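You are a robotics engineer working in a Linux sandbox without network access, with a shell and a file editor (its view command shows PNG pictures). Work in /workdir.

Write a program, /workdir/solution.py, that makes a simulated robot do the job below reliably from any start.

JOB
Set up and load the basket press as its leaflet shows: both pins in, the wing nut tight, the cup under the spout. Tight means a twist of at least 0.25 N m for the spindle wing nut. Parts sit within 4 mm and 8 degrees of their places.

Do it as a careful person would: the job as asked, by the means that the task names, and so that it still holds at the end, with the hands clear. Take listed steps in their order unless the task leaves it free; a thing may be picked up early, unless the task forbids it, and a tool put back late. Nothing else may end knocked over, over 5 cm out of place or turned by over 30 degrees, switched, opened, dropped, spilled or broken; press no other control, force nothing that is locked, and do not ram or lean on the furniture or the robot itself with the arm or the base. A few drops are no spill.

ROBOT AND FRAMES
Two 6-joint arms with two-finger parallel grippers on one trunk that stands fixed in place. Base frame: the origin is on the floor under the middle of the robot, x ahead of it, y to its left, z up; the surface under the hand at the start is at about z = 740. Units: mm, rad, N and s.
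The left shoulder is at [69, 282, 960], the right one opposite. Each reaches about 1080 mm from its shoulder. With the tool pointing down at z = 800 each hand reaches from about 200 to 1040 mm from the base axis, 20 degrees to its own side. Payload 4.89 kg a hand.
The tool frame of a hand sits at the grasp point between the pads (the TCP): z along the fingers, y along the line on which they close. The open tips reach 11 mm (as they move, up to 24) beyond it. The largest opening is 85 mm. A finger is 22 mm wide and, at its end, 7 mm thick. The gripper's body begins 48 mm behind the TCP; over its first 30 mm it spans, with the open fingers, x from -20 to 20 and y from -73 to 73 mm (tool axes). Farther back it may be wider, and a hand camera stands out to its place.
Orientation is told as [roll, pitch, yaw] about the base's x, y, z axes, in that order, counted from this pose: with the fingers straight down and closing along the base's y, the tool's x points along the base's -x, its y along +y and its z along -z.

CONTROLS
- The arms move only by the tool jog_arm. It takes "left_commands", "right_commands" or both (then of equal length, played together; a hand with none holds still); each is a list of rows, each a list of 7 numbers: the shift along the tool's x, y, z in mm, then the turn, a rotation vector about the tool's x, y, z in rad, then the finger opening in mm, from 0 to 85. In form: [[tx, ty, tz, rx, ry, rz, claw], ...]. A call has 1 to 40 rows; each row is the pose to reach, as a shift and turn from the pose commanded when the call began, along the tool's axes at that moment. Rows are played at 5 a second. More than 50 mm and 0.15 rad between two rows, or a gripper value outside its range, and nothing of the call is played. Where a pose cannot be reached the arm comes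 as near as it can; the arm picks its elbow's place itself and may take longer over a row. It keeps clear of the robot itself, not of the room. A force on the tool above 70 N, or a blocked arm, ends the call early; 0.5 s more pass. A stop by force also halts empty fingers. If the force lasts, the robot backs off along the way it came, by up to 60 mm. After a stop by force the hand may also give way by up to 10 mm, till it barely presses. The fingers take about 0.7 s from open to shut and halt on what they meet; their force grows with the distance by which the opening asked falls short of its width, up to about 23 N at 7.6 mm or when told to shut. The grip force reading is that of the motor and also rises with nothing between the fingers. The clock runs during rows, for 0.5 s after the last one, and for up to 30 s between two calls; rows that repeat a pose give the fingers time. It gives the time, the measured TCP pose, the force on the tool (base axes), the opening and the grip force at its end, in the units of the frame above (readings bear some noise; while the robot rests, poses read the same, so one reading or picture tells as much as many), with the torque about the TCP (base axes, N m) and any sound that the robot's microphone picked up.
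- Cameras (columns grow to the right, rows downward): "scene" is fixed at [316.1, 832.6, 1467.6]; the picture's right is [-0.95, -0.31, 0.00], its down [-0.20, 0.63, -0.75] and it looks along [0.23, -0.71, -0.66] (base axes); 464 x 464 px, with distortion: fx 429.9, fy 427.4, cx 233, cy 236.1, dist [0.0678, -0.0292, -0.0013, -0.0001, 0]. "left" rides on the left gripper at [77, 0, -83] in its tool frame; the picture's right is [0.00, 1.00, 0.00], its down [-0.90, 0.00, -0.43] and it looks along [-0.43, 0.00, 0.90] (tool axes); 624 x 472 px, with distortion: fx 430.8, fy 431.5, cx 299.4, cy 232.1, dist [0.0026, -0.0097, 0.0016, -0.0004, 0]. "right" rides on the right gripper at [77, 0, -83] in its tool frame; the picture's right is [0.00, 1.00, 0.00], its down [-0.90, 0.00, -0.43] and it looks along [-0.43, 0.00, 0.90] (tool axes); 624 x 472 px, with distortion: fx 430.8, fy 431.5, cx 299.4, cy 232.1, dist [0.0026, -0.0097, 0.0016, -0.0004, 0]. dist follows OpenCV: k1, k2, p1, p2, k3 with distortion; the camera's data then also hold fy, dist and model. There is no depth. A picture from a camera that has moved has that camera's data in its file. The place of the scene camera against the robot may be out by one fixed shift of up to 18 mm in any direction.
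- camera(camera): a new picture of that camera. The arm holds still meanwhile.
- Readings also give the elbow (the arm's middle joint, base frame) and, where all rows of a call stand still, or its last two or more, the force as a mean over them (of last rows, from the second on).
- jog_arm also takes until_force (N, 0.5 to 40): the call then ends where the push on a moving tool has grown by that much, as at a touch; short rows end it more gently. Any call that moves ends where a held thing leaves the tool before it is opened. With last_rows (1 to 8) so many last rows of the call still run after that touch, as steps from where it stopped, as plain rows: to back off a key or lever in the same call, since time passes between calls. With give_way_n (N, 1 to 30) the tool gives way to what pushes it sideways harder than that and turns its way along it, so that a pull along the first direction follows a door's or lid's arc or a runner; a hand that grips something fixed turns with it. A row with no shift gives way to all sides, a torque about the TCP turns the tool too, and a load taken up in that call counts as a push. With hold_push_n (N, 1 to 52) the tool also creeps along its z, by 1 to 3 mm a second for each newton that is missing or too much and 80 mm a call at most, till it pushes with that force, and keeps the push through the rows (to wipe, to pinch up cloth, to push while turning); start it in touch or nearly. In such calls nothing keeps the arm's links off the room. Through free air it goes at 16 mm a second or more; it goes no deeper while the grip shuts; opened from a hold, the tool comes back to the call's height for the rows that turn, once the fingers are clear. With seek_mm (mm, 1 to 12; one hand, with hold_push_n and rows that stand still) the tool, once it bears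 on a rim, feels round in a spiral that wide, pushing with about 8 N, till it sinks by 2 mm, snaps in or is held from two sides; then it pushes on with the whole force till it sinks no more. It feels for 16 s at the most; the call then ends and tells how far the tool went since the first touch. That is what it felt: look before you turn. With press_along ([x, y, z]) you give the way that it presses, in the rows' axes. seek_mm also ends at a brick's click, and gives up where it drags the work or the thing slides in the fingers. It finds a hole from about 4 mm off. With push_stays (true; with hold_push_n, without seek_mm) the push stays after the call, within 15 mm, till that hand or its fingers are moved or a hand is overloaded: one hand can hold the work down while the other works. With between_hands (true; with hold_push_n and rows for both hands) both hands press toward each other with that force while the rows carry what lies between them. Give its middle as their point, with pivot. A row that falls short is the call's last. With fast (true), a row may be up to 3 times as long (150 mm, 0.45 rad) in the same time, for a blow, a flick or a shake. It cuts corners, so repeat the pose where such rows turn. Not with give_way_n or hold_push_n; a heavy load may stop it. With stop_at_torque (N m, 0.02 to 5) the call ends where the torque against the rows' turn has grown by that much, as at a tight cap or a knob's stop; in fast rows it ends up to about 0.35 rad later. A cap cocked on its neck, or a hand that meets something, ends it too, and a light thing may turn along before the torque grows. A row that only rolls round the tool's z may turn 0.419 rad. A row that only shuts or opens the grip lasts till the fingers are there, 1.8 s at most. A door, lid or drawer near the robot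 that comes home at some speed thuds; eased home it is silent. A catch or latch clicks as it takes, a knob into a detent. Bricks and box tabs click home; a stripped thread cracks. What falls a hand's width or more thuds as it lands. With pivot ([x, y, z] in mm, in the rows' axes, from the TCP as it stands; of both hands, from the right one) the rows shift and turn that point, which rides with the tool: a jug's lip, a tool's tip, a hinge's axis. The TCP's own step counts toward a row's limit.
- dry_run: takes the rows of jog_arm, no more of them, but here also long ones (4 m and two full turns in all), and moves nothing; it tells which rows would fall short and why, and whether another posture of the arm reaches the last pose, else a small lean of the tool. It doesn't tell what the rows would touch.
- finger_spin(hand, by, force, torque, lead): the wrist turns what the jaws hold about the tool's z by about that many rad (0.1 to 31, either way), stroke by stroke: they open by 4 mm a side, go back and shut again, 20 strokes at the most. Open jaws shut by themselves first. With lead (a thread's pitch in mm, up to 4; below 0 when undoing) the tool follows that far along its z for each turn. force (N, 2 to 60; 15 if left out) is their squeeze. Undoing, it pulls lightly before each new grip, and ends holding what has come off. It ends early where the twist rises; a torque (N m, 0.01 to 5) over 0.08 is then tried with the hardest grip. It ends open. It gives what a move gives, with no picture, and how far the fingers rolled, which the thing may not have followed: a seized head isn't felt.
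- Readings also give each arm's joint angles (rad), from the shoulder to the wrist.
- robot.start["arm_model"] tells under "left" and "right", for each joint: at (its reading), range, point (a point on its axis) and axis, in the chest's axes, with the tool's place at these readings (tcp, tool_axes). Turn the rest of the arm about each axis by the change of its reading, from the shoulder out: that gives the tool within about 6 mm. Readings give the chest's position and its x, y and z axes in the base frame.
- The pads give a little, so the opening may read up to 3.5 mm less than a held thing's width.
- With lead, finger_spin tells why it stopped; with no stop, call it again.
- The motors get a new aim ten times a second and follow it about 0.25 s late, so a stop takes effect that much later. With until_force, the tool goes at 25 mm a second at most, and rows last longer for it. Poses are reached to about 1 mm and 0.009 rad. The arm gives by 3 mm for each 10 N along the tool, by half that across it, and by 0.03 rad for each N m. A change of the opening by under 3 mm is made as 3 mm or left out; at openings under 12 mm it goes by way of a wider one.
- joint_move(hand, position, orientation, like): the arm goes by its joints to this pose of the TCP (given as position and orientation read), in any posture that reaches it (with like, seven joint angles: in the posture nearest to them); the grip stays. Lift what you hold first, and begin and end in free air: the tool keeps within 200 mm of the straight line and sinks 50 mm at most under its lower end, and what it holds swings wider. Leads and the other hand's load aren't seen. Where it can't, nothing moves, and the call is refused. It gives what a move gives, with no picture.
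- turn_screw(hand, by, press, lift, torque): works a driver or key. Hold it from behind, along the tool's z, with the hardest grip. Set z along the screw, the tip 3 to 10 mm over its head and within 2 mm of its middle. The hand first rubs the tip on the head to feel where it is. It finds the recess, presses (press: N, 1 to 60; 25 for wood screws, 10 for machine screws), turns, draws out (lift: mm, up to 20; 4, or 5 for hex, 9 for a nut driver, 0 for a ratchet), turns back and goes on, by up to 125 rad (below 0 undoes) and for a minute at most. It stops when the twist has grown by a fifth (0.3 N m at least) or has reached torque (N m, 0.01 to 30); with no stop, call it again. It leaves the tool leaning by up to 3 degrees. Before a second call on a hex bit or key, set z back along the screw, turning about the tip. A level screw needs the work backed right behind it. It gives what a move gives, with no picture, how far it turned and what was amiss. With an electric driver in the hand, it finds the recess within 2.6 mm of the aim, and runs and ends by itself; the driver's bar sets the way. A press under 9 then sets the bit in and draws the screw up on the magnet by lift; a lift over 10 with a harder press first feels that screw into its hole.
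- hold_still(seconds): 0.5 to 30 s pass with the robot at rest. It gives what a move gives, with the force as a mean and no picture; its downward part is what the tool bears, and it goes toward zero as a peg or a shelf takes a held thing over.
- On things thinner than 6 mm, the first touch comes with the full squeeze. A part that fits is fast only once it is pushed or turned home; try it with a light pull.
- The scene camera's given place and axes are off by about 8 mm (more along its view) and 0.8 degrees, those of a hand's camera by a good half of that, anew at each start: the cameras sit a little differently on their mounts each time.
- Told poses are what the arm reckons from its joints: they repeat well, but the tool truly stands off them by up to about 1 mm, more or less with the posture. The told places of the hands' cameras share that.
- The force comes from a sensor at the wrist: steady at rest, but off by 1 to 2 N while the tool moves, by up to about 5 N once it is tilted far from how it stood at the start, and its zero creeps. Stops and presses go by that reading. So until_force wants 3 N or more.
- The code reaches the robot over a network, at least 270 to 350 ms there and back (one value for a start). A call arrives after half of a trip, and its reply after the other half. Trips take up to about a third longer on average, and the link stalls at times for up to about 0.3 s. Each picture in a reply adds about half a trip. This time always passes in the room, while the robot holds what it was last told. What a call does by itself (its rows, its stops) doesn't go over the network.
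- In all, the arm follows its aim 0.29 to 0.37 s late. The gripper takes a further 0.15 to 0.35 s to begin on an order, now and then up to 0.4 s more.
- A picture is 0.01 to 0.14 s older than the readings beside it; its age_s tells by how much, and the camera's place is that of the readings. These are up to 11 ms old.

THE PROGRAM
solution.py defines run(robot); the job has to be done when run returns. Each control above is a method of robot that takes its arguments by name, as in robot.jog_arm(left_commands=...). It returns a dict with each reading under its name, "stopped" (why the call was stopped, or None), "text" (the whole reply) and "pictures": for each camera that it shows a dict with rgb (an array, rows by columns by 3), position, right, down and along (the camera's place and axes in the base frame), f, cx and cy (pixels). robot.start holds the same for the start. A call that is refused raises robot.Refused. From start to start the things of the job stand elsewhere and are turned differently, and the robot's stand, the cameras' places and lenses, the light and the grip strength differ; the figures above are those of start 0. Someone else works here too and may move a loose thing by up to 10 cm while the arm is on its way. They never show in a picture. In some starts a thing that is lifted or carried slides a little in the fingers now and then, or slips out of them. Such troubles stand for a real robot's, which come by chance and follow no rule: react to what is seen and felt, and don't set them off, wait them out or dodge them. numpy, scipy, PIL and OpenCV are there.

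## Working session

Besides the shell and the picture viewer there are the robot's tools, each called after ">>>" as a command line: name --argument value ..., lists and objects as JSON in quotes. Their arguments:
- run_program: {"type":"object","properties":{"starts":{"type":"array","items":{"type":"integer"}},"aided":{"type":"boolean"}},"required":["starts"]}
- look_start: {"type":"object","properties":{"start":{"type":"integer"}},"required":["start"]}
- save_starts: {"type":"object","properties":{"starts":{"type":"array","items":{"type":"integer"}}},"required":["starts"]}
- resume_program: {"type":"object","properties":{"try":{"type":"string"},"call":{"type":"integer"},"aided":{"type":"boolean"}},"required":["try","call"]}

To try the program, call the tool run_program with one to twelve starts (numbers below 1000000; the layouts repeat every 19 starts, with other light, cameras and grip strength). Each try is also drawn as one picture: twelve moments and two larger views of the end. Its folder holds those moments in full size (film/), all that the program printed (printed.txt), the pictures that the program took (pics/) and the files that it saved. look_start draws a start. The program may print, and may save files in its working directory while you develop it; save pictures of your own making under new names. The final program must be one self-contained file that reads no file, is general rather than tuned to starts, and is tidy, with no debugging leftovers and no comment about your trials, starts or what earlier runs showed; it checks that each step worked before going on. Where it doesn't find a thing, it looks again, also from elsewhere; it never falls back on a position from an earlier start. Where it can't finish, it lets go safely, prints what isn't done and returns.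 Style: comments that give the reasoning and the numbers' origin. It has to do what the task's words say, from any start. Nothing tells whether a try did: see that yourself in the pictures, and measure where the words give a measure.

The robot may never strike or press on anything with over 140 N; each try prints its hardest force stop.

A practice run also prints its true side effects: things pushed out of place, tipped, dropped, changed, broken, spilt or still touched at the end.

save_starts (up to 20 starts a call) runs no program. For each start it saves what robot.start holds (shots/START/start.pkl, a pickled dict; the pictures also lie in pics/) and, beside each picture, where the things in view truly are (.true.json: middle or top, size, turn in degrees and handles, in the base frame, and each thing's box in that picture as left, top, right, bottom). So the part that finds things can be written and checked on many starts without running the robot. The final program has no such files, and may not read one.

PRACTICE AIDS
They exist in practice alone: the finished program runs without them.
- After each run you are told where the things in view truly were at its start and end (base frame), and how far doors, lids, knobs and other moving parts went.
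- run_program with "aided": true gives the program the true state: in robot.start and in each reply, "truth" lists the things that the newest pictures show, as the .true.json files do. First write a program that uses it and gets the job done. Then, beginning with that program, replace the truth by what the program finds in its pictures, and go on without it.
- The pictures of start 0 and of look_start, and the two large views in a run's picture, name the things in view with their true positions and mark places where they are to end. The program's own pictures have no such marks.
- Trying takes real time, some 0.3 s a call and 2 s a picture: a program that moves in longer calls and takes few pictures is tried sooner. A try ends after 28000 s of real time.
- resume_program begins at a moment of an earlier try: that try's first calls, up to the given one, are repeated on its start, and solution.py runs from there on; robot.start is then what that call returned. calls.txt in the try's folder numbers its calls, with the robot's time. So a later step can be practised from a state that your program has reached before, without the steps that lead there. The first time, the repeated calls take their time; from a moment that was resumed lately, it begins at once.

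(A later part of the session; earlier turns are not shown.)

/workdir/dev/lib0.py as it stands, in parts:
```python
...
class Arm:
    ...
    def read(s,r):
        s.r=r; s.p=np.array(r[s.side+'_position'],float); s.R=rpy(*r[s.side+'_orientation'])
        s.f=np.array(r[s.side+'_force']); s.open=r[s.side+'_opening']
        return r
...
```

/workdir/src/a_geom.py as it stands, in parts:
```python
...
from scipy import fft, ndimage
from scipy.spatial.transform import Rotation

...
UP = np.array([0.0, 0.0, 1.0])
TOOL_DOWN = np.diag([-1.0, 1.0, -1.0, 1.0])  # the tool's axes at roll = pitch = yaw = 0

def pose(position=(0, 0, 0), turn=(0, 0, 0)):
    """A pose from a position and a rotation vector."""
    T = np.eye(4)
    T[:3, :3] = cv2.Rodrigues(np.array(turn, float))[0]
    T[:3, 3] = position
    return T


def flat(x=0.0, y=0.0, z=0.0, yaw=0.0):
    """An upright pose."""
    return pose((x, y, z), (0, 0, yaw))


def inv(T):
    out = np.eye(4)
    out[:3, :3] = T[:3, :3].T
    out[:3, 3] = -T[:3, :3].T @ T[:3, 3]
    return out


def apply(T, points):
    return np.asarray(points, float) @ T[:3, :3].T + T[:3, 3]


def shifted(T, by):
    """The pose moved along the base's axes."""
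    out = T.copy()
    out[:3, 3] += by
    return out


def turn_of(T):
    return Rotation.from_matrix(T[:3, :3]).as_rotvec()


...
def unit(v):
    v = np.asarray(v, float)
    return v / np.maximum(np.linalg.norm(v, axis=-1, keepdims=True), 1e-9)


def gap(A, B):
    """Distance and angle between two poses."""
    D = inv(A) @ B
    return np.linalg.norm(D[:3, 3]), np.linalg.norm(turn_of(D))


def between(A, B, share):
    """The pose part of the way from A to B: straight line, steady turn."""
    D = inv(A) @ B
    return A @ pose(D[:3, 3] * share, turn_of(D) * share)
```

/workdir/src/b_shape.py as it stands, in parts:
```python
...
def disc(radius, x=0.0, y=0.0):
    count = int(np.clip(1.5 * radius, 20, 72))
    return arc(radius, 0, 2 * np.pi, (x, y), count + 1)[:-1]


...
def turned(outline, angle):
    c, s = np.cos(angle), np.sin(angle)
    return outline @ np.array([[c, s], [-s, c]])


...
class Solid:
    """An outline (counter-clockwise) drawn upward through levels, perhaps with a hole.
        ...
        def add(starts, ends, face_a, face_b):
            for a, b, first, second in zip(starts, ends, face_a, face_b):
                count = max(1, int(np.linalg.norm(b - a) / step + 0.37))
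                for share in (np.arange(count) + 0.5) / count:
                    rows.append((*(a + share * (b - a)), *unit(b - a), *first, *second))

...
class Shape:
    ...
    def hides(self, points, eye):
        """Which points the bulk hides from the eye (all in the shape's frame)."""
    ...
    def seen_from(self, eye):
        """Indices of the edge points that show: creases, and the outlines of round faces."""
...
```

```bash
cd /workdir; cat > src/c_kit.py <<'E'
# --------------------------------------------------------------------------------------
# The kit, in mm. The sizes were measured by fitting these shapes to close pictures.
# The press's frame lies on the table under the spindle, with x away from the spout.
# --------------------------------------------------------------------------------------
BASE_TOP, FLOOR, POST_TOP, SPINDLE_TOP = 6.0, 65.0, 111.5, 196.0
POST_Y, CUP_X = 77.0, -116.6
HALF_HEIGHT, BAG_HEIGHT, BOARD_HEIGHT, BLOCK_HEIGHT, PLATE_HEIGHT = 72.0, 52.0, 14.0, 26.0, 22.0
BLACK_LUG_TOP, SILVER_LUG_TOP = 53.5, 61.0
PIN_SHAFT, PIN_HEAD = 32.0, 17.5
RIM = FLOOR + HALF_HEIGHT

PRESS = Shape(
    Solid(box(-146.4, 92.3, -104, 104), 0, BASE_TOP, edges="t"),
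    *(Solid(disc(5.4, x, y), BASE_TOP, 11, edges="t") for x in (-135.9, 80.2) for y in (-93, 93)),
    Solid(disc(27.7, -116.9), BASE_TOP, 7.4, hole=disc(24.2, -116.9), edges="t"),
    Solid(np.vstack([arc(72, -2.93, 2.93, count=68), arc(68.9, 2.93, -2.93, count=68)]),
          FLOOR, 74.6, edges="t"),
    Solid(disc(72), FLOOR - 3, FLOOR, edges=""),
    Solid(box(-101.6, -68, -14.6, 14.6), FLOOR - 3, 72, edges="t"),
    *(Solid(disc(7.5, 0, y), BASE_TOP, POST_TOP, hole=disc(3.35, 0, y), edges="ts")
      for y in (-POST_Y, POST_Y)),
    Solid(disc(6.9), FLOOR, SPINDLE_TOP - 4, (SPINDLE_TOP + 0.3, 1.8), edges="ts"),
    step=3.0)


def basket_half(lug_top):
    """Ten staves, two hoops, two lugs; x runs from the basket's axis to the middle stave gap."""
    staves = [Solid(turned(box(53.6, 58.9, -6.55, 6.55), (k - 4.5) * np.pi / 10), 0, 71.6, edges="ts")
              for k in range(10)]
    hoop = np.vstack([arc(60.3, -1.53, 1.53, count=40), arc(58.6, 1.53, -1.53, count=40)])
    lugs = [Solid(disc(8.1, 0, y), lug_top - 6.7, lug_top, hole=disc(3.45, 0, y), edges="tb")
            for y in (-POST_Y, POST_Y)]
    return Shape(*staves, Solid(hoop, 10.4, 24.4, edges="tb"), Solid(hoop, 47.3, 61.3, edges="tb"), *lugs)


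def mirrored(half_outline):
    """A whole outline from its half with y >= 0."""
    upper = np.array(half_outline, float)
    return np.vstack([upper[:-1], upper[:0:-1] * (1, -1)])


BAG = Shape(Solid(
    mirrored([(48, 0), (47.3, 8), (45, 16), (41.3, 23.5), (36, 30.5), (29.5, 36.8), (22, 41.8), (15, 45),
              (9, 45.8), (4.8, 43), (2.6, 37), (1.8, 28), (1.8, 19), (3, 13.5), (6.3, 9), (9.2, 4.5), (10.2, 0)]),
    (0, 4.5), (3, 2), (9, 0.6), 26, (41, 0.3), (46.5, 1.5), (50, 3.6), (BAG_HEIGHT, 6)), step=3.0)
BOARD = Shape(Solid(np.vstack([arc(50.2, -1.553, 1.553, count=40), arc(8.6, 1.466, -1.466, count=10)]),
                    0, BOARD_HEIGHT))
BLOCK = Shape(Solid(box(-36.7, 36.7, -10.7, 10.7), 0, BLOCK_HEIGHT))
PLATE = Shape(Solid(disc(33.9), 0, 8.2, hole=disc(7.9), edges="tb"),
              Solid(disc(16), 8.2, PLATE_HEIGHT, hole=disc(7.9)))
NUT = Shape(Solid(disc(14.2), 0, 22, hole=disc(7.4)),
            Solid(box(13.3, 29.6, -3.8, 3.8), 4.7, 22.8), Solid(box(-29.6, -13.3, -3.8, 3.8), 4.7, 22.8))
CUP = Shape(Solid(disc(24), (0, 2.8), (14, 1.9), (28, 0.9), 41.5, hole=disc(22.5)))
PIN = Shape(Solid(disc(7), 0, PIN_HEAD),
            Solid(disc(2.9), (-PIN_SHAFT, 1.5), 5 - PIN_SHAFT, 0, edges="bs"), step=1.5, cell=0.25)
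PIN_BLOCK = Shape(Solid(box(-45, 0, -18, 18), 0, 22, hole=disc(3.8, -25), edges="t"),
                  Solid(box(0, 45, -18, 18), 0, 22, hole=disc(3.8, 25), edges="t"))


E
cat > src/d_vision.py <<'E'
# --------------------------------------------------------------------------------------
# Seeing: a shape's pose is fitted to the edges in pictures.
# --------------------------------------------------------------------------------------
EDGE_FLOOR = 4.0  # grey levels per pixel: a weaker slope is grain or a soft shadow


class Lens:
    """How a camera truly sits, against the place that is told for it."""

    def __init__(self):
        self.offset = np.eye(4)


class View:
    """A picture, its camera, and the robot's own parts that stand in it."""

    def __init__(self, picture, lens, blockers=()):
        self.lens, self.blockers = lens, list(blockers)
        self.image = cv2.GaussianBlur(np.asarray(picture["rgb"], np.float32), (0, 0), 0.7)
        self.size = np.array(self.image.shape[1::-1])
        self.focal = np.array([picture["f"], picture.get("fy", picture["f"])], float)
        self.centre = np.array([picture["cx"], picture["cy"]], float)
        self.bend = np.array(picture.get("dist", np.zeros(5)), float)
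        u, _, vt = np.linalg.svd(np.array([picture[axis] for axis in ("right", "down", "along")], float).T)
        self.told = np.eye(4)
        self.told[:3, :3], self.told[:3, 3] = u @ vt, picture["position"]

    @property
    def pose(self):
        return self.told @ self.lens.offset

    @property
    def eye(self):
        return self.pose[:3, 3]

    def project(self, points):
        local = apply(inv(self.pose), points)
        depth = np.maximum(local[..., 2], 1e-3)
        x, y = local[..., 0] / depth, local[..., 1] / depth
        r2 = np.minimum(x * x + y * y, 1.5)  # the lens model folds back far outside the picture
        k1, k2, p1, p2, k3 = self.bend
        radial = 1 + r2 * (k1 + r2 * (k2 + r2 * k3))
        inside = r2 < 1.5
        bent = np.stack([x * radial + inside * (2 * p1 * x * y + p2 * (r2 + 2 * x * x)),
                         y * radial + inside * (p1 * (r2 + 2 * y * y) + 2 * p2 * x * y)], -1)
        return bent * self.focal + self.centre

    def frames(self, pixels, border=3):
        return ((pixels > border) & (pixels < self.size - 1 - border)).all(-1)

    def shows(self, points, others=()):
        """Which points lie in the picture and behind none of the (shape, pose) pairs."""
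        shown = self.frames(self.project(points))
        for shape, T in self.blockers + list(others):
            if shown.any():
                back = inv(T)
                shown[shown] = ~shape.hides(apply(back, points[shown]), apply(back, self.eye))
        return shown

    def sample(self, pixels):
        return cv2.remap(self.image, pixels.astype(np.float32), None, cv2.INTER_CUBIC,
                         borderMode=cv2.BORDER_REPLICATE)


class Edges:
    """A shape's edge points in one view, with the picture's slope across each of them."""
    STEP = 0.5  # pixels

    def __init__(self, view, shape, T, reach, others=()):
        index = shape.seen_from(apply(inv(T), view.eye))
        index = index[::len(index) // 900 + 1]
        points = apply(T, shape.points[index])
        pixels = view.project(points)
        along = view.project(points + shape.along[index] @ T[:3, :3].T) - pixels
        camera = view.pose
        local = apply(inv(camera), points)
        scale = view.focal[0] / np.maximum(local[:, 2], 1)
        # An edge that points at the camera says nothing.
        keep = view.shows(points, others) & (np.linalg.norm(along, axis=1) > 0.2 * scale)
        self.points, self.count = points[keep], int(keep.sum())
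        pixels, along, local = pixels[keep], unit(along[keep]), local[keep]
        across = along[:, ::-1] * (1, -1)
        # How many pixels the edge moves across itself for 1 mm along each base axis.
        lean = -(across * local[:, :2]).sum(1) / local[:, 2]
        self.pull = np.c_[across, lean] @ camera[:3, :3].T * scale[keep, None]
        self.offsets = np.arange(-reach, reach + self.STEP / 2, self.STEP)
        self.slope = np.zeros((self.count, len(self.offsets)))
        if self.count:
            spots = np.arange(-reach - self.STEP, reach + 1.5 * self.STEP, self.STEP)
            line = pixels[:, None] + across[:, None] * spots[:, None]
            colours = sum(view.sample(line + k * along[:, None]) for k in (-1, 0, 1)) / 3
            self.slope = np.linalg.norm(colours[:, 2:] - colours[:, :-2], axis=2)
        self.peaks = np.zeros(self.slope.shape, bool)
        middle = self.slope[:, 1:-1]
        self.peaks[:, 1:-1] = (middle >= self.slope[:, :-2]) & (middle > self.slope[:, 2:]) & (middle > EDGE_FLOOR)
        self.strength = self.peaks * self.slope ** 2 / (self.slope ** 2 + (2.5 * EDGE_FLOOR) ** 2)

    def jacobian(self, frame):
        """Pixels across each edge per shift and turn of the shape along the axes of a frame."""
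        return np.hstack([self.pull @ frame[:3, :3],
                          np.cross(self.points - frame[:3, 3], self.pull) @ frame[:3, :3]])

    def nearest(self, width):
        """Offset (pixels) and strength of the likeliest edge at each point."""
        best = (self.strength * np.exp(-0.5 * (self.offsets / width) ** 2)).argmax(1)
        k, rows = np.clip(best, 1, len(self.offsets) - 2), np.arange(self.count)
        a, b, c = (self.slope[rows, k + i] for i in (-1, 0, 1))
        fine = np.clip(0.5 * (a - c) / np.minimum(a - 2 * b + c, -1e-6), -1, 1)
        return self.offsets[k] + fine * self.STEP, self.strength[rows, best]


def nudged(T, frame, twist):
    """The pose shifted and turned along the axes of a frame."""
    return frame @ pose(twist[:3], twist[3:]) @ inv(frame) @ T


def robust_solve(jacobian, offsets, weights, width, spread, drift=0.0):
    """Least squares that ignores offsets far over width; spread and drift are the prior."""
    step = np.zeros(jacobian.shape[1])
    for _ in range(6):
        # Neighbouring points share their errors, so each counts a quarter.
        w = 0.25 * weights / (1 + ((offsets - jacobian @ step) / width) ** 2) ** 2
        step = np.linalg.solve(jacobian.T @ (jacobian * w[:, None]) + np.diag(spread ** -2.0),
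                               jacobian.T @ (w * offsets) - drift / spread ** 2)
    return step


def coarse_search(edges, frame, spread):
    """The twist within about two spreads that lays most of the shape on edges."""
    jacobian = np.vstack([e.jacobian(frame) for e in edges])
    strength = np.vstack([e.strength for e in edges])
    thin = len(jacobian) // 400 + 1
    jacobian, strength = jacobian[::thin], strength[::thin]
    rng, rows = np.random.default_rng(0), np.arange(len(jacobian))
    tries = np.zeros((1, 6))
    for scatter, blur in ((1.0, 2.5), (0.4, 2.0), (0.2, 1.3), (0.08, 0.9)):
        soft = ndimage.gaussian_filter1d(strength, blur / Edges.STEP, axis=1, mode="constant")
        soft = np.minimum(soft * 2.5 * blur / Edges.STEP, 1)
        soft[:, [0, -1]] = 0
        tries = np.vstack([tries, tries[rng.integers(len(tries), size=2000)]
                           + rng.normal(size=(2000, 6)) * spread * scatter])
        cells = np.rint((tries @ jacobian.T - edges[0].offsets[0]) / Edges.STEP).astype(int)
        scores = soft[rows, np.clip(cells, 0, soft.shape[1] - 1)].mean(1)
        tries = tries[np.argsort(0.002 * ((tries / spread) ** 2).sum(1) - scores)[:25]]
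    return tries[0]


def fit(shape, guess, views, spread, others=(), axes=None):
    """The shape's pose near a guess, and the share of its edges that the pictures bear out.

    spread: how far off the guess may be (3 x mm, 3 x rad) along the axes of the pose
    `axes`, or else along the base's axes through the shape's middle.
    """
    spread = np.array(spread, float)
    frame = pose(apply(guess, shape.middle)) if axes is None else axes
    edges = [Edges(view, shape, guess, 1, others) for view in views]
    views = [view for view, e in zip(views, edges) if e.count >= 12]
    if not views:
        return guess, 0.0
    swing = np.concatenate([np.linalg.norm(e.jacobian(frame) * spread, axis=1) for e in edges if e.count])
    reach = float(np.clip(np.ceil(2.5 * np.percentile(swing, 80)), 4, 45))
    twist = coarse_search([Edges(view, shape, guess, reach, others) for view in views], frame, spread)
    for reach in (4, 3, 2.5, 2.5):
        edges = [Edges(view, shape, nudged(guess, frame, twist), reach, others) for view in views]
        offsets, weights = np.hstack([e.nearest(reach / 2) for e in edges])
        twist = twist + robust_solve(np.vstack([e.jacobian(frame) for e in edges]), offsets, weights,
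                                     reach / 2.5, spread, twist)
    support = (weights * np.exp(-0.5 * offsets ** 2)).sum() / max(len(offsets), 12)
    return nudged(guess, frame, twist), float(support)


def calibrate(press, views, reaches):
    """Fit the press's pose and each camera's offset together; returns the pose and its support."""
    lenses = list({id(view.lens): view.lens for view in views}.values())
    # The press stands level; a camera is off by some 5 mm and half a degree.
    spread = np.array([50, 50, 5, 1e-5, 1e-5, 1] + [6, 6, 6, 0.012, 0.012, 0.012] * len(lenses))
    for reach in reaches:
        frame, blocks, found = pose(press[:3, 3]), [], []
        for view in views:
            edges = Edges(view, PRESS, press, reach)
            block = np.zeros((edges.count, len(spread)))
            block[:, :6] = edges.jacobian(frame)
            column = 6 + 6 * lenses.index(view.lens)
            block[:, column:column + 6] = -edges.jacobian(view.pose)
            blocks.append(block)
            found.append(edges.nearest(reach / 2))
        offsets, weights = np.hstack(found)
        drift = np.concatenate([np.zeros(6)] + [np.r_[lens.offset[:3, 3], turn_of(lens.offset)] for lens in lenses])
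        step = robust_solve(np.vstack(blocks), offsets, weights, reach / 2, spread, drift)
        press = nudged(press, frame, step[:6])
        for lens, twist in zip(lenses, step[6:].reshape(-1, 6)):
            lens.offset = lens.offset @ pose(twist[:3], twist[3:])
    return press, float((weights * np.exp(-0.5 * offsets ** 2)).sum() / max(len(offsets), 12))


E
cat > src/f_body.py <<'E'
# --------------------------------------------------------------------------------------
# The robot's body: gripper outline (measured from pictures of one hand) and arm geometry.
# --------------------------------------------------------------------------------------
WIDE = 85.0
FINGER = Shape(Solid(box(-11.5, 11.5, 0, 7.5), -38, 0.5, edges=""),
               Solid(box(-11.5, 11.5, 7, 14), -38, -5, edges=""),
               Solid(box(-16, 16, -2, 34), -58, -34, edges=""))


def tip_reach(opening):
    """How far the fingertips stand past the TCP: they swing on a 57 mm link, from 11 to 24.7."""
    return np.sqrt(57.15 ** 2 - (opening / 2 - 5.2) ** 2) - 32.4


def finger_poses(opening):
    return [flat(yaw=turn) @ pose((0, opening / 2, tip_reach(opening))) for turn in (0, np.pi)]


def beads(a, b, radius, spacing=None):
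    """Balls (x, y, z, radius) that fill the rod from a to b."""
    a, b = np.array(a, float), np.array(b, float)
    count = int(np.linalg.norm(b - a) / (spacing or 0.7 * radius)) + 2
    return np.c_[np.linspace(a, b, count), np.full(count, float(radius))]


@functools.lru_cache(maxsize=None)
def gripper_balls(opening):
    """The gripper as balls in the tool's frame; the radii hold a margin, none at the pads."""
    y, tip = opening / 2, tip_reach(opening)
    knuckle = (66 - 0.08 * (WIDE - opening), -88 + 0.27 * (WIDE - opening))
    side = [beads((x, y + dy, tip), (x, y + dy, tip - 37), 0, 5)
            for x in (-11, -5.5, 0, 5.5, 11) for dy in (0, 7)]
    side += [beads((x, y + 13, tip - 7), (x, y + 13, tip - 37), 0.5, 6) for x in (-8, 0, 8)]
    for x in (-1, 1):
        side += [beads((7 * x, y + 7, tip - 44), (7 * x, y + 25, tip - 48), 8.5),
                 beads((7 * x, y + 25, tip - 48), (7 * x, *knuckle), 8.5),
                 beads((8 * x, y + 7, tip - 44), (13 * x, 13, -77), 8.5)]
    side += [beads((0, 6, -66), (0, 26, -84), 19)]
    side = np.vstack(side)
    return np.vstack([side, side * (1, -1, 1, 1), beads((0, 0, -125), (0, 0, -200), 44),
                      beads((-36, 0, -100), (-36, 0, -110), 26), beads((45, 0, -118), (82, 0, -100), 22)])


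class Kinematics:
    """A six-joint arm with an offset wrist, in the posture it starts in (elbow up)."""

    def __init__(self, model, chest, outward):
        points = apply(chest, model["point"])
        self.base, self.outward = points[0], outward
        self.limits = np.array(model["range"], float)[[0, 1, 3, 4, 5, 6]]
        self.shoulder_in = np.linalg.norm(points[1] - points[0])
        self.wrist_in = np.linalg.norm(points[5] - points[4])
        self.forearm = np.linalg.norm(points[4] - points[3])
        across = unit(points[0] - points[1])
        self.elbow_in = (points[0] - points[3]) @ across
        self.upper_arm = np.linalg.norm(np.cross(points[3] - points[1], across))
        axis = chest[:3, :3] @ np.array(model["axis"][5], float)
        tcp = apply(chest, model["tcp"])
        self.wrist_link = abs((points[6] - points[5]) @ axis)
        self.tool_length = np.linalg.norm(np.cross(tcp - points[5], axis))

    def _frame(self, heading):
        return np.array([np.cos(heading), np.sin(heading), 0]), np.array([-np.sin(heading), np.cos(heading), 0])

    def solve(self, T, slack=0.05):
        """Joint angles for a tool pose, or None if it lies out of reach or near a joint's end."""
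        axis = T[:3, 2]
        wrist = T[:3, 3] - self.tool_length * axis - self.base
        offset, distance = self.elbow_in + self.wrist_in, np.hypot(wrist[0], wrist[1])
        if distance < 1.5 * offset:
            return None
        heading = np.arctan2(wrist[1], wrist[0]) + self.outward * np.arcsin(offset / distance)
        ahead, left = self._frame(heading)
        swing = np.arccos(np.clip(-self.outward * axis @ left, -1, 1))
        if not 0.35 < swing < np.pi - 0.35:  # the wrist is singular with the tool along `left`
            return None
        link = unit(np.cross(axis, left))
        forward, rise = (wrist - self.wrist_link * link) @ ahead, (wrist - self.wrist_link * link)[2]
        bend = (forward ** 2 + rise ** 2 - self.upper_arm ** 2 - self.forearm ** 2) / (2 * self.upper_arm * self.forearm)
        if not -1 < bend < np.cos(0.25):  # an arm almost straight follows badly
            return None
        elbow = np.arccos(bend)
        shoulder = np.arctan2(forward, rise) - np.arctan2(self.forearm * np.sin(elbow),
                                                          self.upper_arm + self.forearm * bend)
        pitch = np.arctan2(-link[2], link @ ahead)
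        roll = np.arctan2(np.cross(-link, T[:3, 0]) @ axis, -link @ T[:3, 0])
        joints = np.array([-self.outward * heading, shoulder, elbow, shoulder + elbow - pitch, swing,
                           -self.outward * roll])
        inside = (joints > self.limits[:, 0] + slack) & (joints < self.limits[:, 1] - slack)
        return joints if inside.all() else None

    def chain(self, joints):
        """Elbow, the three wrist points, the sideways direction and the tool's pose."""
        ahead, left = self._frame(-self.outward * joints[0])
        inward = -self.outward * left
        shoulder, fore, pitch = joints[1], joints[1] + joints[2], joints[1] + joints[2] - joints[3]
        elbow = self.base + self.elbow_in * inward + self.upper_arm * (np.sin(shoulder) * ahead + np.cos(shoulder) * UP)
        first = elbow + self.forearm * (np.sin(fore) * ahead + np.cos(fore) * UP)
        second = first + self.wrist_in * inward
        link = np.cos(pitch) * ahead - np.sin(pitch) * UP
        third = second + self.wrist_link * link
        axis = np.sin(joints[4]) * np.cross(left, link) + np.cos(joints[4]) * inward
        T = np.eye(4)
        T[:3] = np.c_[-link, np.cross(link, axis), axis, third + self.tool_length * axis]
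        return elbow, first, second, third, inward, T @ flat(yaw=-self.outward * joints[5])

    def tool(self, joints):
        return self.chain(joints)[-1]

    def balls(self, joints):
        """The arm as balls, each some 8 mm thicker than its link; the first rows are the wrist's."""
        elbow, first, second, third, inward, T = self.chain(joints)
        link, upper = unit(third - second), elbow + (self.shoulder_in - self.elbow_in) * inward
        wrist = np.vstack([beads(second - 20 * link, third, 50), beads(third - 20 * T[:3, 2], third + 40 * T[:3, 2], 48),
                           beads(first - 15 * inward, second, 50)])
        links = np.vstack([beads(elbow, first, 52), beads(elbow, upper + 15 * inward, 68),
                           beads(upper, self.base + self.shoulder_in * inward, 66),
                           beads(self.base + self.shoulder_in * inward, self.base, 72),
                           beads(self.base, self.base - 160 * UP, 80)])
        return wrist, links


E
sed -i '1i import functools\nimport heapq\n' src/a_geom.py
cat > dev/tk.py <<'E'
import pickle,time
for f in 'a_geom b_shape c_kit d_vision f_body'.split():
    t=time.time(); exec(open(f'/workdir/src/{f}.py').read()); print(f,time.time()-t)
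log,am=pickle.load(open('log1.pkl','rb'))
log=pickle.load(open('log0.pkl','rb'))
K={s:Kinematics(am[s],pose((0,0,960)),o) for s,o in(('left',1),('right',-1))}
print(vars(K['left']))
for l in log[::3]:
    T=np.eye(4); T[:3,:3]=Rotation.from_euler('xyz',l['o']).as_matrix(); T=T@TOOL_DOWN; T[:3,3]=l['p']
    k=K[l['side']]; q=k.solve(T); q0=np.array(l['q'])[[0,1,3,4,5,6]]
    print(l['side'],q0,None if q is None else ((q-q0).round(3),np.round(gap(k.tool(q),T),5)))
E
cd dev; python3 tk.py
```

```text
a_geom 0.4681706428527832
b_shape 0.004121065139770508
c_kit 0.23484253883361816
d_vision 0.0029304027557373047
f_body 0.0040514469146728516
{'base': array([ 60., 420., 960.]), 'outward': 1, 'limits': array([[-2.96706,  2.96706],
       [-1.65806,  1.95477],
       [ 0.03491,  2.86234],
       [-1.15192,  4.76475],
       [-2.96706,  2.96706],
       [-3.05433,  3.05433]]), 'shoulder_in': np.float64(138.0069925764633), 'wrist_in': np.float64(126.9848022402681), 'forearm': np.float64(391.98839268529366), 'elbow_in': np.float64(6.970009142595075), 'upper_arm': np.float64(424.9787864971054), 'wrist_link': np.float64(100.02320999999998), 'tool_length': np.float64(242.11525399762922)}
left [0.353 0.476 1.25  1.56  1.511 0.347] (array([-0.   ,  0.001, -0.002, -0.001,  0.001,  0.   ]), array([0., 0.]))
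left [ 0.365  0.482  1.239  1.552  1.632 -0.332] (array([-0.,  0.,  0., -0., -0., -0.]), array([0., 0.]))
left [ 0.22   0.176  1.873  2.281  1.419 -0.559] (array([-0.   ,  0.   , -0.001, -0.001, -0.   ,  0.   ]), array([0., 0.]))
left [0.291 0.885 0.574 1.035 1.449 0.267] (array([ 0.001,  0.001, -0.001, -0.002, -0.   , -0.   ]), array([0., 0.]))
left [0.124 0.253 1.946 2.274 1.672 0.915] (array([ 0.001, -0.   ,  0.   ,  0.   ,  0.   , -0.   ]), array([0., 0.]))
left [-0.134  0.942  0.721  1.222  1.628 -0.122] (array([-0.001,  0.002, -0.003, -0.001,  0.001,  0.   ]), array([0., 0.]))
left [-0.29   0.415  1.761  2.325  1.395 -0.878] (array([ 0.001,  0.001,  0.001,  0.002, -0.002,  0.001]), array([0., 0.]))
left [-0.335  0.164  2.091  1.833  1.71  -0.302] (array([ 0.   ,  0.   , -0.   ,  0.001,  0.002, -0.001]), array([0., 0.]))
left [-0.777 -0.208  2.512  2.211  1.363 -1.986] (array([-0.   ,  0.   , -0.001, -0.001,  0.   ,  0.   ]), array([0., 0.]))
right [ 0.517  0.668  0.944  1.443  1.616 -0.281] (array([-0.001, -0.   ,  0.   ,  0.   ,  0.001,  0.   ]), array([0., 0.]))
right [ 0.424  0.323  1.688  2.269  1.468 -0.361] (array([ 0.001, -0.   ,  0.001,  0.002,  0.001,  0.   ]), array([0., 0.]))
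right [0.339 0.508 1.864 2.583 1.642 0.33 ] (array([-0.001, -0.001,  0.001,  0.   ,  0.   ,  0.   ]), array([0., 0.]))
right [0.024 0.436 1.806 1.803 1.557 0.024] (array([ 0.001, -0.   ,  0.002,  0.001,  0.   ,  0.   ]), array([0., 0.]))
right [0.323 0.07  2.522 2.8   1.634 0.316] (array([-0.   , -0.001, -0.   , -0.   , -0.001,  0.001]), array([0., 0.]))
right [0.038 0.904 0.965 1.417 1.555 0.037] (array([ 0.   ,  0.001, -0.001,  0.   , -0.001,  0.001]), array([0., 0.]))
right [0.131 0.707 1.522 2.443 1.602 0.127] (array([ 0.   , -0.001, -0.   ,  0.001, -0.   , -0.001]), array([0., 0.]))
```

```bash
cd /workdir; cat > src/g_arm.py <<'E'
# --------------------------------------------------------------------------------------
# Moving: what stands in the way, and arms that go round it.
# --------------------------------------------------------------------------------------
FAR = 40.0  # clearances are only worked out up to this
TRAVEL_MARGIN = 15.0


class Trouble(Exception):
    """A step did not work out; the caller may try it another way."""


class Thing:
    """Something on the table, with the pose at which it was last seen or left."""

    def __init__(self, shape, T, kind=None, margin=0.0):
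        self.shape, self.pose, self.kind, self.margin = shape, T, kind, margin
        self.goal = None  # the place in the press that it fills

    @property
    def middle(self):
        return apply(self.pose, self.shape.middle)

    def balls(self):
        points = self.shape.points[::len(self.shape.points) // 200 + 1]
        return np.c_[points, np.zeros(len(points))]


def moved(T, balls):
    return np.c_[apply(T, balls[:, :3]), balls[:, 3]]


def ball_gap(a, b):
    return (cdist(a[:, :3], b[:, :3]) - a[:, 3:] - b[:, 3]).min()


class World:
    def __init__(self, table):
        self.table = table
        self.unseen = 290.0  # till the table is surveyed, anything may stand a leaflet high on it
        self.things = []

    def clearance(self, balls, ignore=(), table=True):
        """The least distance of the balls from the table and from the things on it."""
        points, radii = balls[:, :3], balls[:, 3]
        least = FAR
        if table:
            over = points[:, 0] > 200  # the table begins in front of the robot's stand
            least = (points[over, 2] - radii[over]).min(initial=np.inf) - self.table - self.unseen
        for thing in self.things:
            if thing not in ignore:
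                near = np.linalg.norm(points - thing.middle, axis=1) - radii < thing.shape.radius + FAR
                if near.any():
                    distance = thing.shape.distance(apply(inv(thing.pose), points[near]))
                    least = min(least, (distance - radii[near]).min() - thing.margin)
        return min(least, FAR)

    def bulk(self, ignore=()):
        return [(thing.shape, thing.pose) for thing in self.things if thing not in ignore]


class Arm:
    def __init__(self, robot, side, world):
        self.robot, self.side, self.world = robot, side, world
        self.outward = 1 if side == "left" else -1
        chest = pose(robot.start["chest position"])
        chest[:3, :3] = np.array(robot.start["chest axes"]).T
        self.kinematics = Kinematics(robot.start["arm_model"][side], chest, self.outward)
        self.lens, self.other = Lens(), None
        self.held, self.hold = None, None  # the thing in the fingers, and its pose in the tool's frame
        self.note(robot.start)
        self.asked_opening = WIDE
        self.mount = inv(self.tool) @ View(robot.start["pictures"][side], self.lens).told

    # ---- readings and pictures
    def note(self, reply):
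        def reading(name):
            return np.array(reply[f"{self.side}_{name}"], float)

        self.tool = pose(reading("position"), Rotation.from_euler("xyz", reading("orientation")).as_rotvec()) @ TOOL_DOWN
        self.joints = reading("joint angles")[[0, 1, 3, 4, 5, 6]]
        self.force, self.torque = reading("force"), reading("wrist_torque")
        self.opening, self.squeeze = float(reading("opening")), float(reading("grasp_force"))
        self.stopped = reply["stopped"]
        if self.held:
            self.held.pose = self.tool @ self.hold

    def fingers(self):
        return [(FINGER, self.tool @ T) for T in finger_poses(min(self.opening, WIDE))]

    def look(self):
        picture = self.robot.camera(camera=self.side)["pictures"][self.side]
        return View(picture, self.lens, self.fingers() + self.other.fingers())

    def aimed(self, target, distance, heading=0.0, slant=0.0):
        """The tool pose from which the camera sees the target, slanting by that much toward heading."""
        camera = flat(*target, heading) @ pose(turn=(0, -slant, 0)) @ TOOL_DOWN @ flat(z=-distance, yaw=np.pi / 2)
        return camera @ inv(self.mount @ self.lens.offset)

    # ---- plain moves
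    def send(self, poses, opening=None, **options):
        """Play tool poses as rows; returns why it stopped early, if it did."""
        if opening is not None:
            self.asked_opening = float(np.clip(opening, 0, WIDE))
        poses = list(poses)
        while poses:
            rows = []
            while poses and len(rows) < 40:
                step = inv(self.tool) @ poses[0]
                if rows and np.linalg.norm(turn_of(step)) > 2.8:  # a rotation vector wraps at pi
                    break
                rows.append([*map(float, step[:3, 3]), *map(float, turn_of(step)), self.asked_opening])
                poses.pop(0)
            reply = self.robot.jog_arm(**{f"{self.side}_commands": rows}, **options)
            self.note(reply)
            self.other.note(reply)
            if self.stopped:
                break
        return self.stopped

    def line(self, goal, step=25.0, opening=None, **options):
        distance, angle = gap(self.tool, goal)
        count = int(max(distance / step, angle / 0.12)) + 1
        return self.send([between(self.tool, goal, (k + 1) / count) for k in range(count)], opening, **options)

    def settle(self, goal, within=0.3):
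        """Take out what a move left over, which may be a millimetre."""
        for _ in range(3):
            distance, angle = gap(self.tool, goal)
            if distance < within and angle < 0.004:
                break
            self.send([goal] * 2)

    def grip(self, opening):
        self.send([self.tool] * 3, opening)

    # ---- planned moves
    def body(self):
        """This arm as balls, for the other one to keep off."""
        return np.vstack([*self.kinematics.balls(self.joints), beads(self.tool[:3, 3], apply(self.tool, (0, 0, -110)), 100)])

    def clearance(self, path, opening, load=None, ignore=()):
        """The least clearance along a list of joint angles; load: balls in the tool's frame."""
        gripper, other = gripper_balls(round(opening)), self.other.body()
        balls, least = [], FAR
        for joints in path:
            wrist, links = self.kinematics.balls(joints)
            T = self.kinematics.tool(joints)
            hand = moved(T, gripper if load is None else np.vstack([gripper, load]))
            bulky = hand[hand[:, 3] > 8]
            least = min(least, ball_gap(bulky, links) + 10, ball_gap(np.vstack([bulky, wrist, links]), other))
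            balls += [hand, wrist, links]
        return min(least, self.world.clearance(np.vstack(balls), (self.held, *ignore)))

    def sweep(self, start, end, step, turn):
        """Joint angles from start to end, so close that the tool moves by step and turn at most."""
        tools = [self.kinematics.tool(joints) for joints in np.linspace(start, end, 7)]
        count = 6 * max(max(d / step, a / turn) for d, a in map(gap, tools, tools[1:]))
        return np.linspace(start, end, int(count) + 2)

    def route(self, goal, opening):
        """A short chain of joint angles to the goal that keeps clear of everything."""
        solve, load = self.kinematics.solve, moved(self.hold, self.held.balls()) if self.held else None
        ends = [self.joints, solve(goal, slack=0.0)]
        if ends[1] is None:
            raise Trouble("a pose lies out of reach")
        margins = [min(TRAVEL_MARGIN, self.clearance([end], opening, load) - 1) for end in ends]
        if margins[1] < -1:
            raise Trouble("a pose is not clear")
        nodes, blocked, free = list(ends), set(), set()
        rng = np.random.default_rng(1)
        for scatter in (0, 0.15, 0.3, 0.5):
            # Waypoints: raised, and where the reach gives out drawn in toward the shoulder.
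            for share, rise in itertools.product((0, 0.5, 1), (50, 110, 180, 260, 340)):
                T = self.kinematics.tool(ends[0] + share * (ends[1] - ends[0]) + rng.normal(size=6) * scatter)
                back = unit((self.kinematics.base - T[:3, 3]) * (1, 1, 0))
                options = (solve(shifted(T, rise * UP + pull * back)) for pull in (0, 60, 130, 220))
                joints = next((option for option in options if option is not None), None)
                if joints is not None and self.clearance([joints], opening, load) > TRAVEL_MARGIN:
                    nodes.append(joints)
            places = np.array([self.kinematics.tool(joints)[:3, 3] for joints in nodes])
            costs = cdist(places, places) + 60 * cdist(nodes, nodes) + 30
            while True:
                chain = cheapest_chain(costs, blocked)
                if chain is None:
                    break
                for leg in zip(chain, chain[1:]):
                    if leg not in free:
                        margin = min([TRAVEL_MARGIN] + [margins[k] for k in leg if k < 2])
                        path = self.sweep(nodes[leg[0]], nodes[leg[1]], 15, 0.12)
                        if self.clearance(path, opening, load) < margin:
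                            blocked.add(leg)
                            break
                        free.add(leg)
                else:
                    return [nodes[k] for k in chain]
        raise Trouble("no clear way")

    def travel(self, goal, opening=None):
        opening = self.asked_opening if opening is None else opening
        chain = self.route(goal, self.opening if self.held else max(opening, self.opening))
        step = 30 if self.held else 45  # a row may be 50 mm and 0.15 rad
        path = np.vstack([self.sweep(a, b, step, 0.13)[1:] for a, b in zip(chain, chain[1:])])
        poses = [self.tool] + [self.kinematics.tool(joints) for joints in path]
        # Ease in and out.
        poses = [between(poses[0], poses[1], 0.35)] + poses[1:-1] + [between(poses[-2], goal, 0.7), goal]
        self.send(poses, opening)
        if self.stopped or gap(self.tool, goal)[0] > 12:
            raise Trouble(f"the {self.side} arm did not get there ({self.stopped})")


def cheapest_chain(costs, blocked):
    """Dijkstra from node 0 to node 1, leaving out the blocked legs."""
    queue, done = [(0.0, (0,))], set()
    while queue:
        cost, chain = heapq.heappop(queue)
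        here = chain[-1]
        if here == 1:
            return chain
        if here not in done:
            done.add(here)
            for there in range(len(costs)):
                if there not in done and (here, there) not in blocked:
                    heapq.heappush(queue, (cost + costs[here, there], chain + (there,)))
    return None


E
sed -i 's/^import heapq$/import heapq\nimport itertools/; s/^from scipy.spatial.transform import Rotation/from scipy.spatial.distance import cdist\nfrom scipy.spatial.transform import Rotation/' src/a_geom.py
cat > dev/survey.py <<'E'
import pickle
def run(robot):
    world=World(740.0)
    arms=[Arm(robot,s,world) for s in ('left','right')]
    arms[0].other,arms[1].other=arms[1],arms[0]
    log=[]
    def park(a): a.travel(flat(420,a.outward*480,world.table+400)@TOOL_DOWN)
    park(arms[1])
    for a in arms:
        s=a.outward
        for T in (a.aimed((500,s*330,740),490),a.aimed((470,s*70,740),470,-s*0.9),a.aimed((690,s*90,740),470,s*0.6,0.1),a.aimed((900,s*60,740),500,-s*0.5,0.45),a.aimed((860,s*350,740),490,0,0.35)):
            try: a.travel(T)
            except Trouble as e: print(e,T[:3,3]); continue
            r=robot.camera(camera=a.side)
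            log.append(dict(side=a.side,pic=r['pictures'][a.side],tool=a.tool,truth=r.get('truth')))
        park(a)
    r=robot.camera(camera='scene')
    log.append(dict(side='scene',pic=r['pictures']['scene'],truth=r.get('truth')))
    pickle.dump(log,open('log.pkl','wb'))
E
cat src/a_geom.py src/b_shape.py src/c_kit.py src/d_vision.py src/f_body.py src/g_arm.py dev/survey.py > solution.py
cat > dev/fake.py <<'E'
# a kinematic stand-in for the robot, to catch plain mistakes before a run
import pickle,sys,numpy as np,runpy
from scipy.spatial.transform import Rotation as Rot
G=runpy.run_path('/workdir/solution.py')
class Fake:
    Refused=RuntimeError
    def __init__(s,n):
        s.start=pickle.load(open(f'/workdir/shots/{n}/start.pkl','rb')); s.r=dict(s.start)
        w=G['World'](740); s.a={k:G['Arm'](s,k,w) for k in('left','right')}; s.rows=0
    def jog_arm(s,**k):
        for side in s.a:
            if side+'_commands' in k:
                a=s.a[side]; prev=np.eye(4); rows=k[side+'_commands']; assert len(rows)<=40
                for r in rows:
                    D=G['pose'](r[:3],r[3:6]); d,an=G['gap'](prev,D); assert d<=50 and an<=0.15,(d,an); prev=D; s.rows+=1
                a.tool=a.tool@D; q=a.kinematics.solve(a.tool,0)
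                s.r[side+'_position']=a.tool[:3,3]; s.r[side+'_orientation']=Rot.from_matrix((a.tool@G['TOOL_DOWN'])[:3,:3]).as_euler('xyz'); s.r[side+'_joint angles']=np.insert(q,2,0)
                print(side,len(rows),a.tool[:3,3].round(),q.round(2))
        return s.r
    def camera(s,camera): return s.start
G['run'](Fake(int(sys.argv[1])))
E
cd dev; time python3 fake.py 1
```

```text
right 8 [ 420. -480. 1140.] [-0.54 -0.37  1.87  1.51  1.57 -0.54]
left 8 [ 534.  330. 1123.] [-0.08  0.21  1.34  1.11  1.6  -0.07]
left 10 [ 491.   43. 1103.] [ 0.55  0.43  1.1   1.11  1.72 -0.32]
left 14 [ 688.   88. 1104.] [0.21 0.64 0.78 1.18 1.32 0.78]
left 12 [ 777.  127. 1108.] [ 0.21  0.7   0.7   1.41  1.57 -0.29]
left 8 [ 760.  350. 1111.] [-0.09  0.56  0.91  1.37  1.58 -0.09]
left 12 [ 420.  480. 1140.] [-0.54 -0.37  1.87  1.51  1.57 -0.54]
right 7 [ 534. -330. 1121.] [-0.08  0.21  1.35  1.11  1.6  -0.07]
right 10 [ 491.  -43. 1101.] [ 0.55  0.43  1.1   1.11  1.72 -0.32]
right 14 [ 688.  -89. 1103.] [0.21 0.64 0.79 1.19 1.32 0.78]
right 12 [ 778. -127. 1107.] [ 0.21  0.71  0.7   1.41  1.57 -0.29]
right 8 [ 761. -350. 1110.] [-0.09  0.56  0.91  1.37  1.58 -0.09]
right 12 [ 420. -480. 1140.] [-0.54 -0.37  1.87  1.51  1.57 -0.54]
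real	0m1.014s
user	0m1.083s
sys	0m0.136s
```

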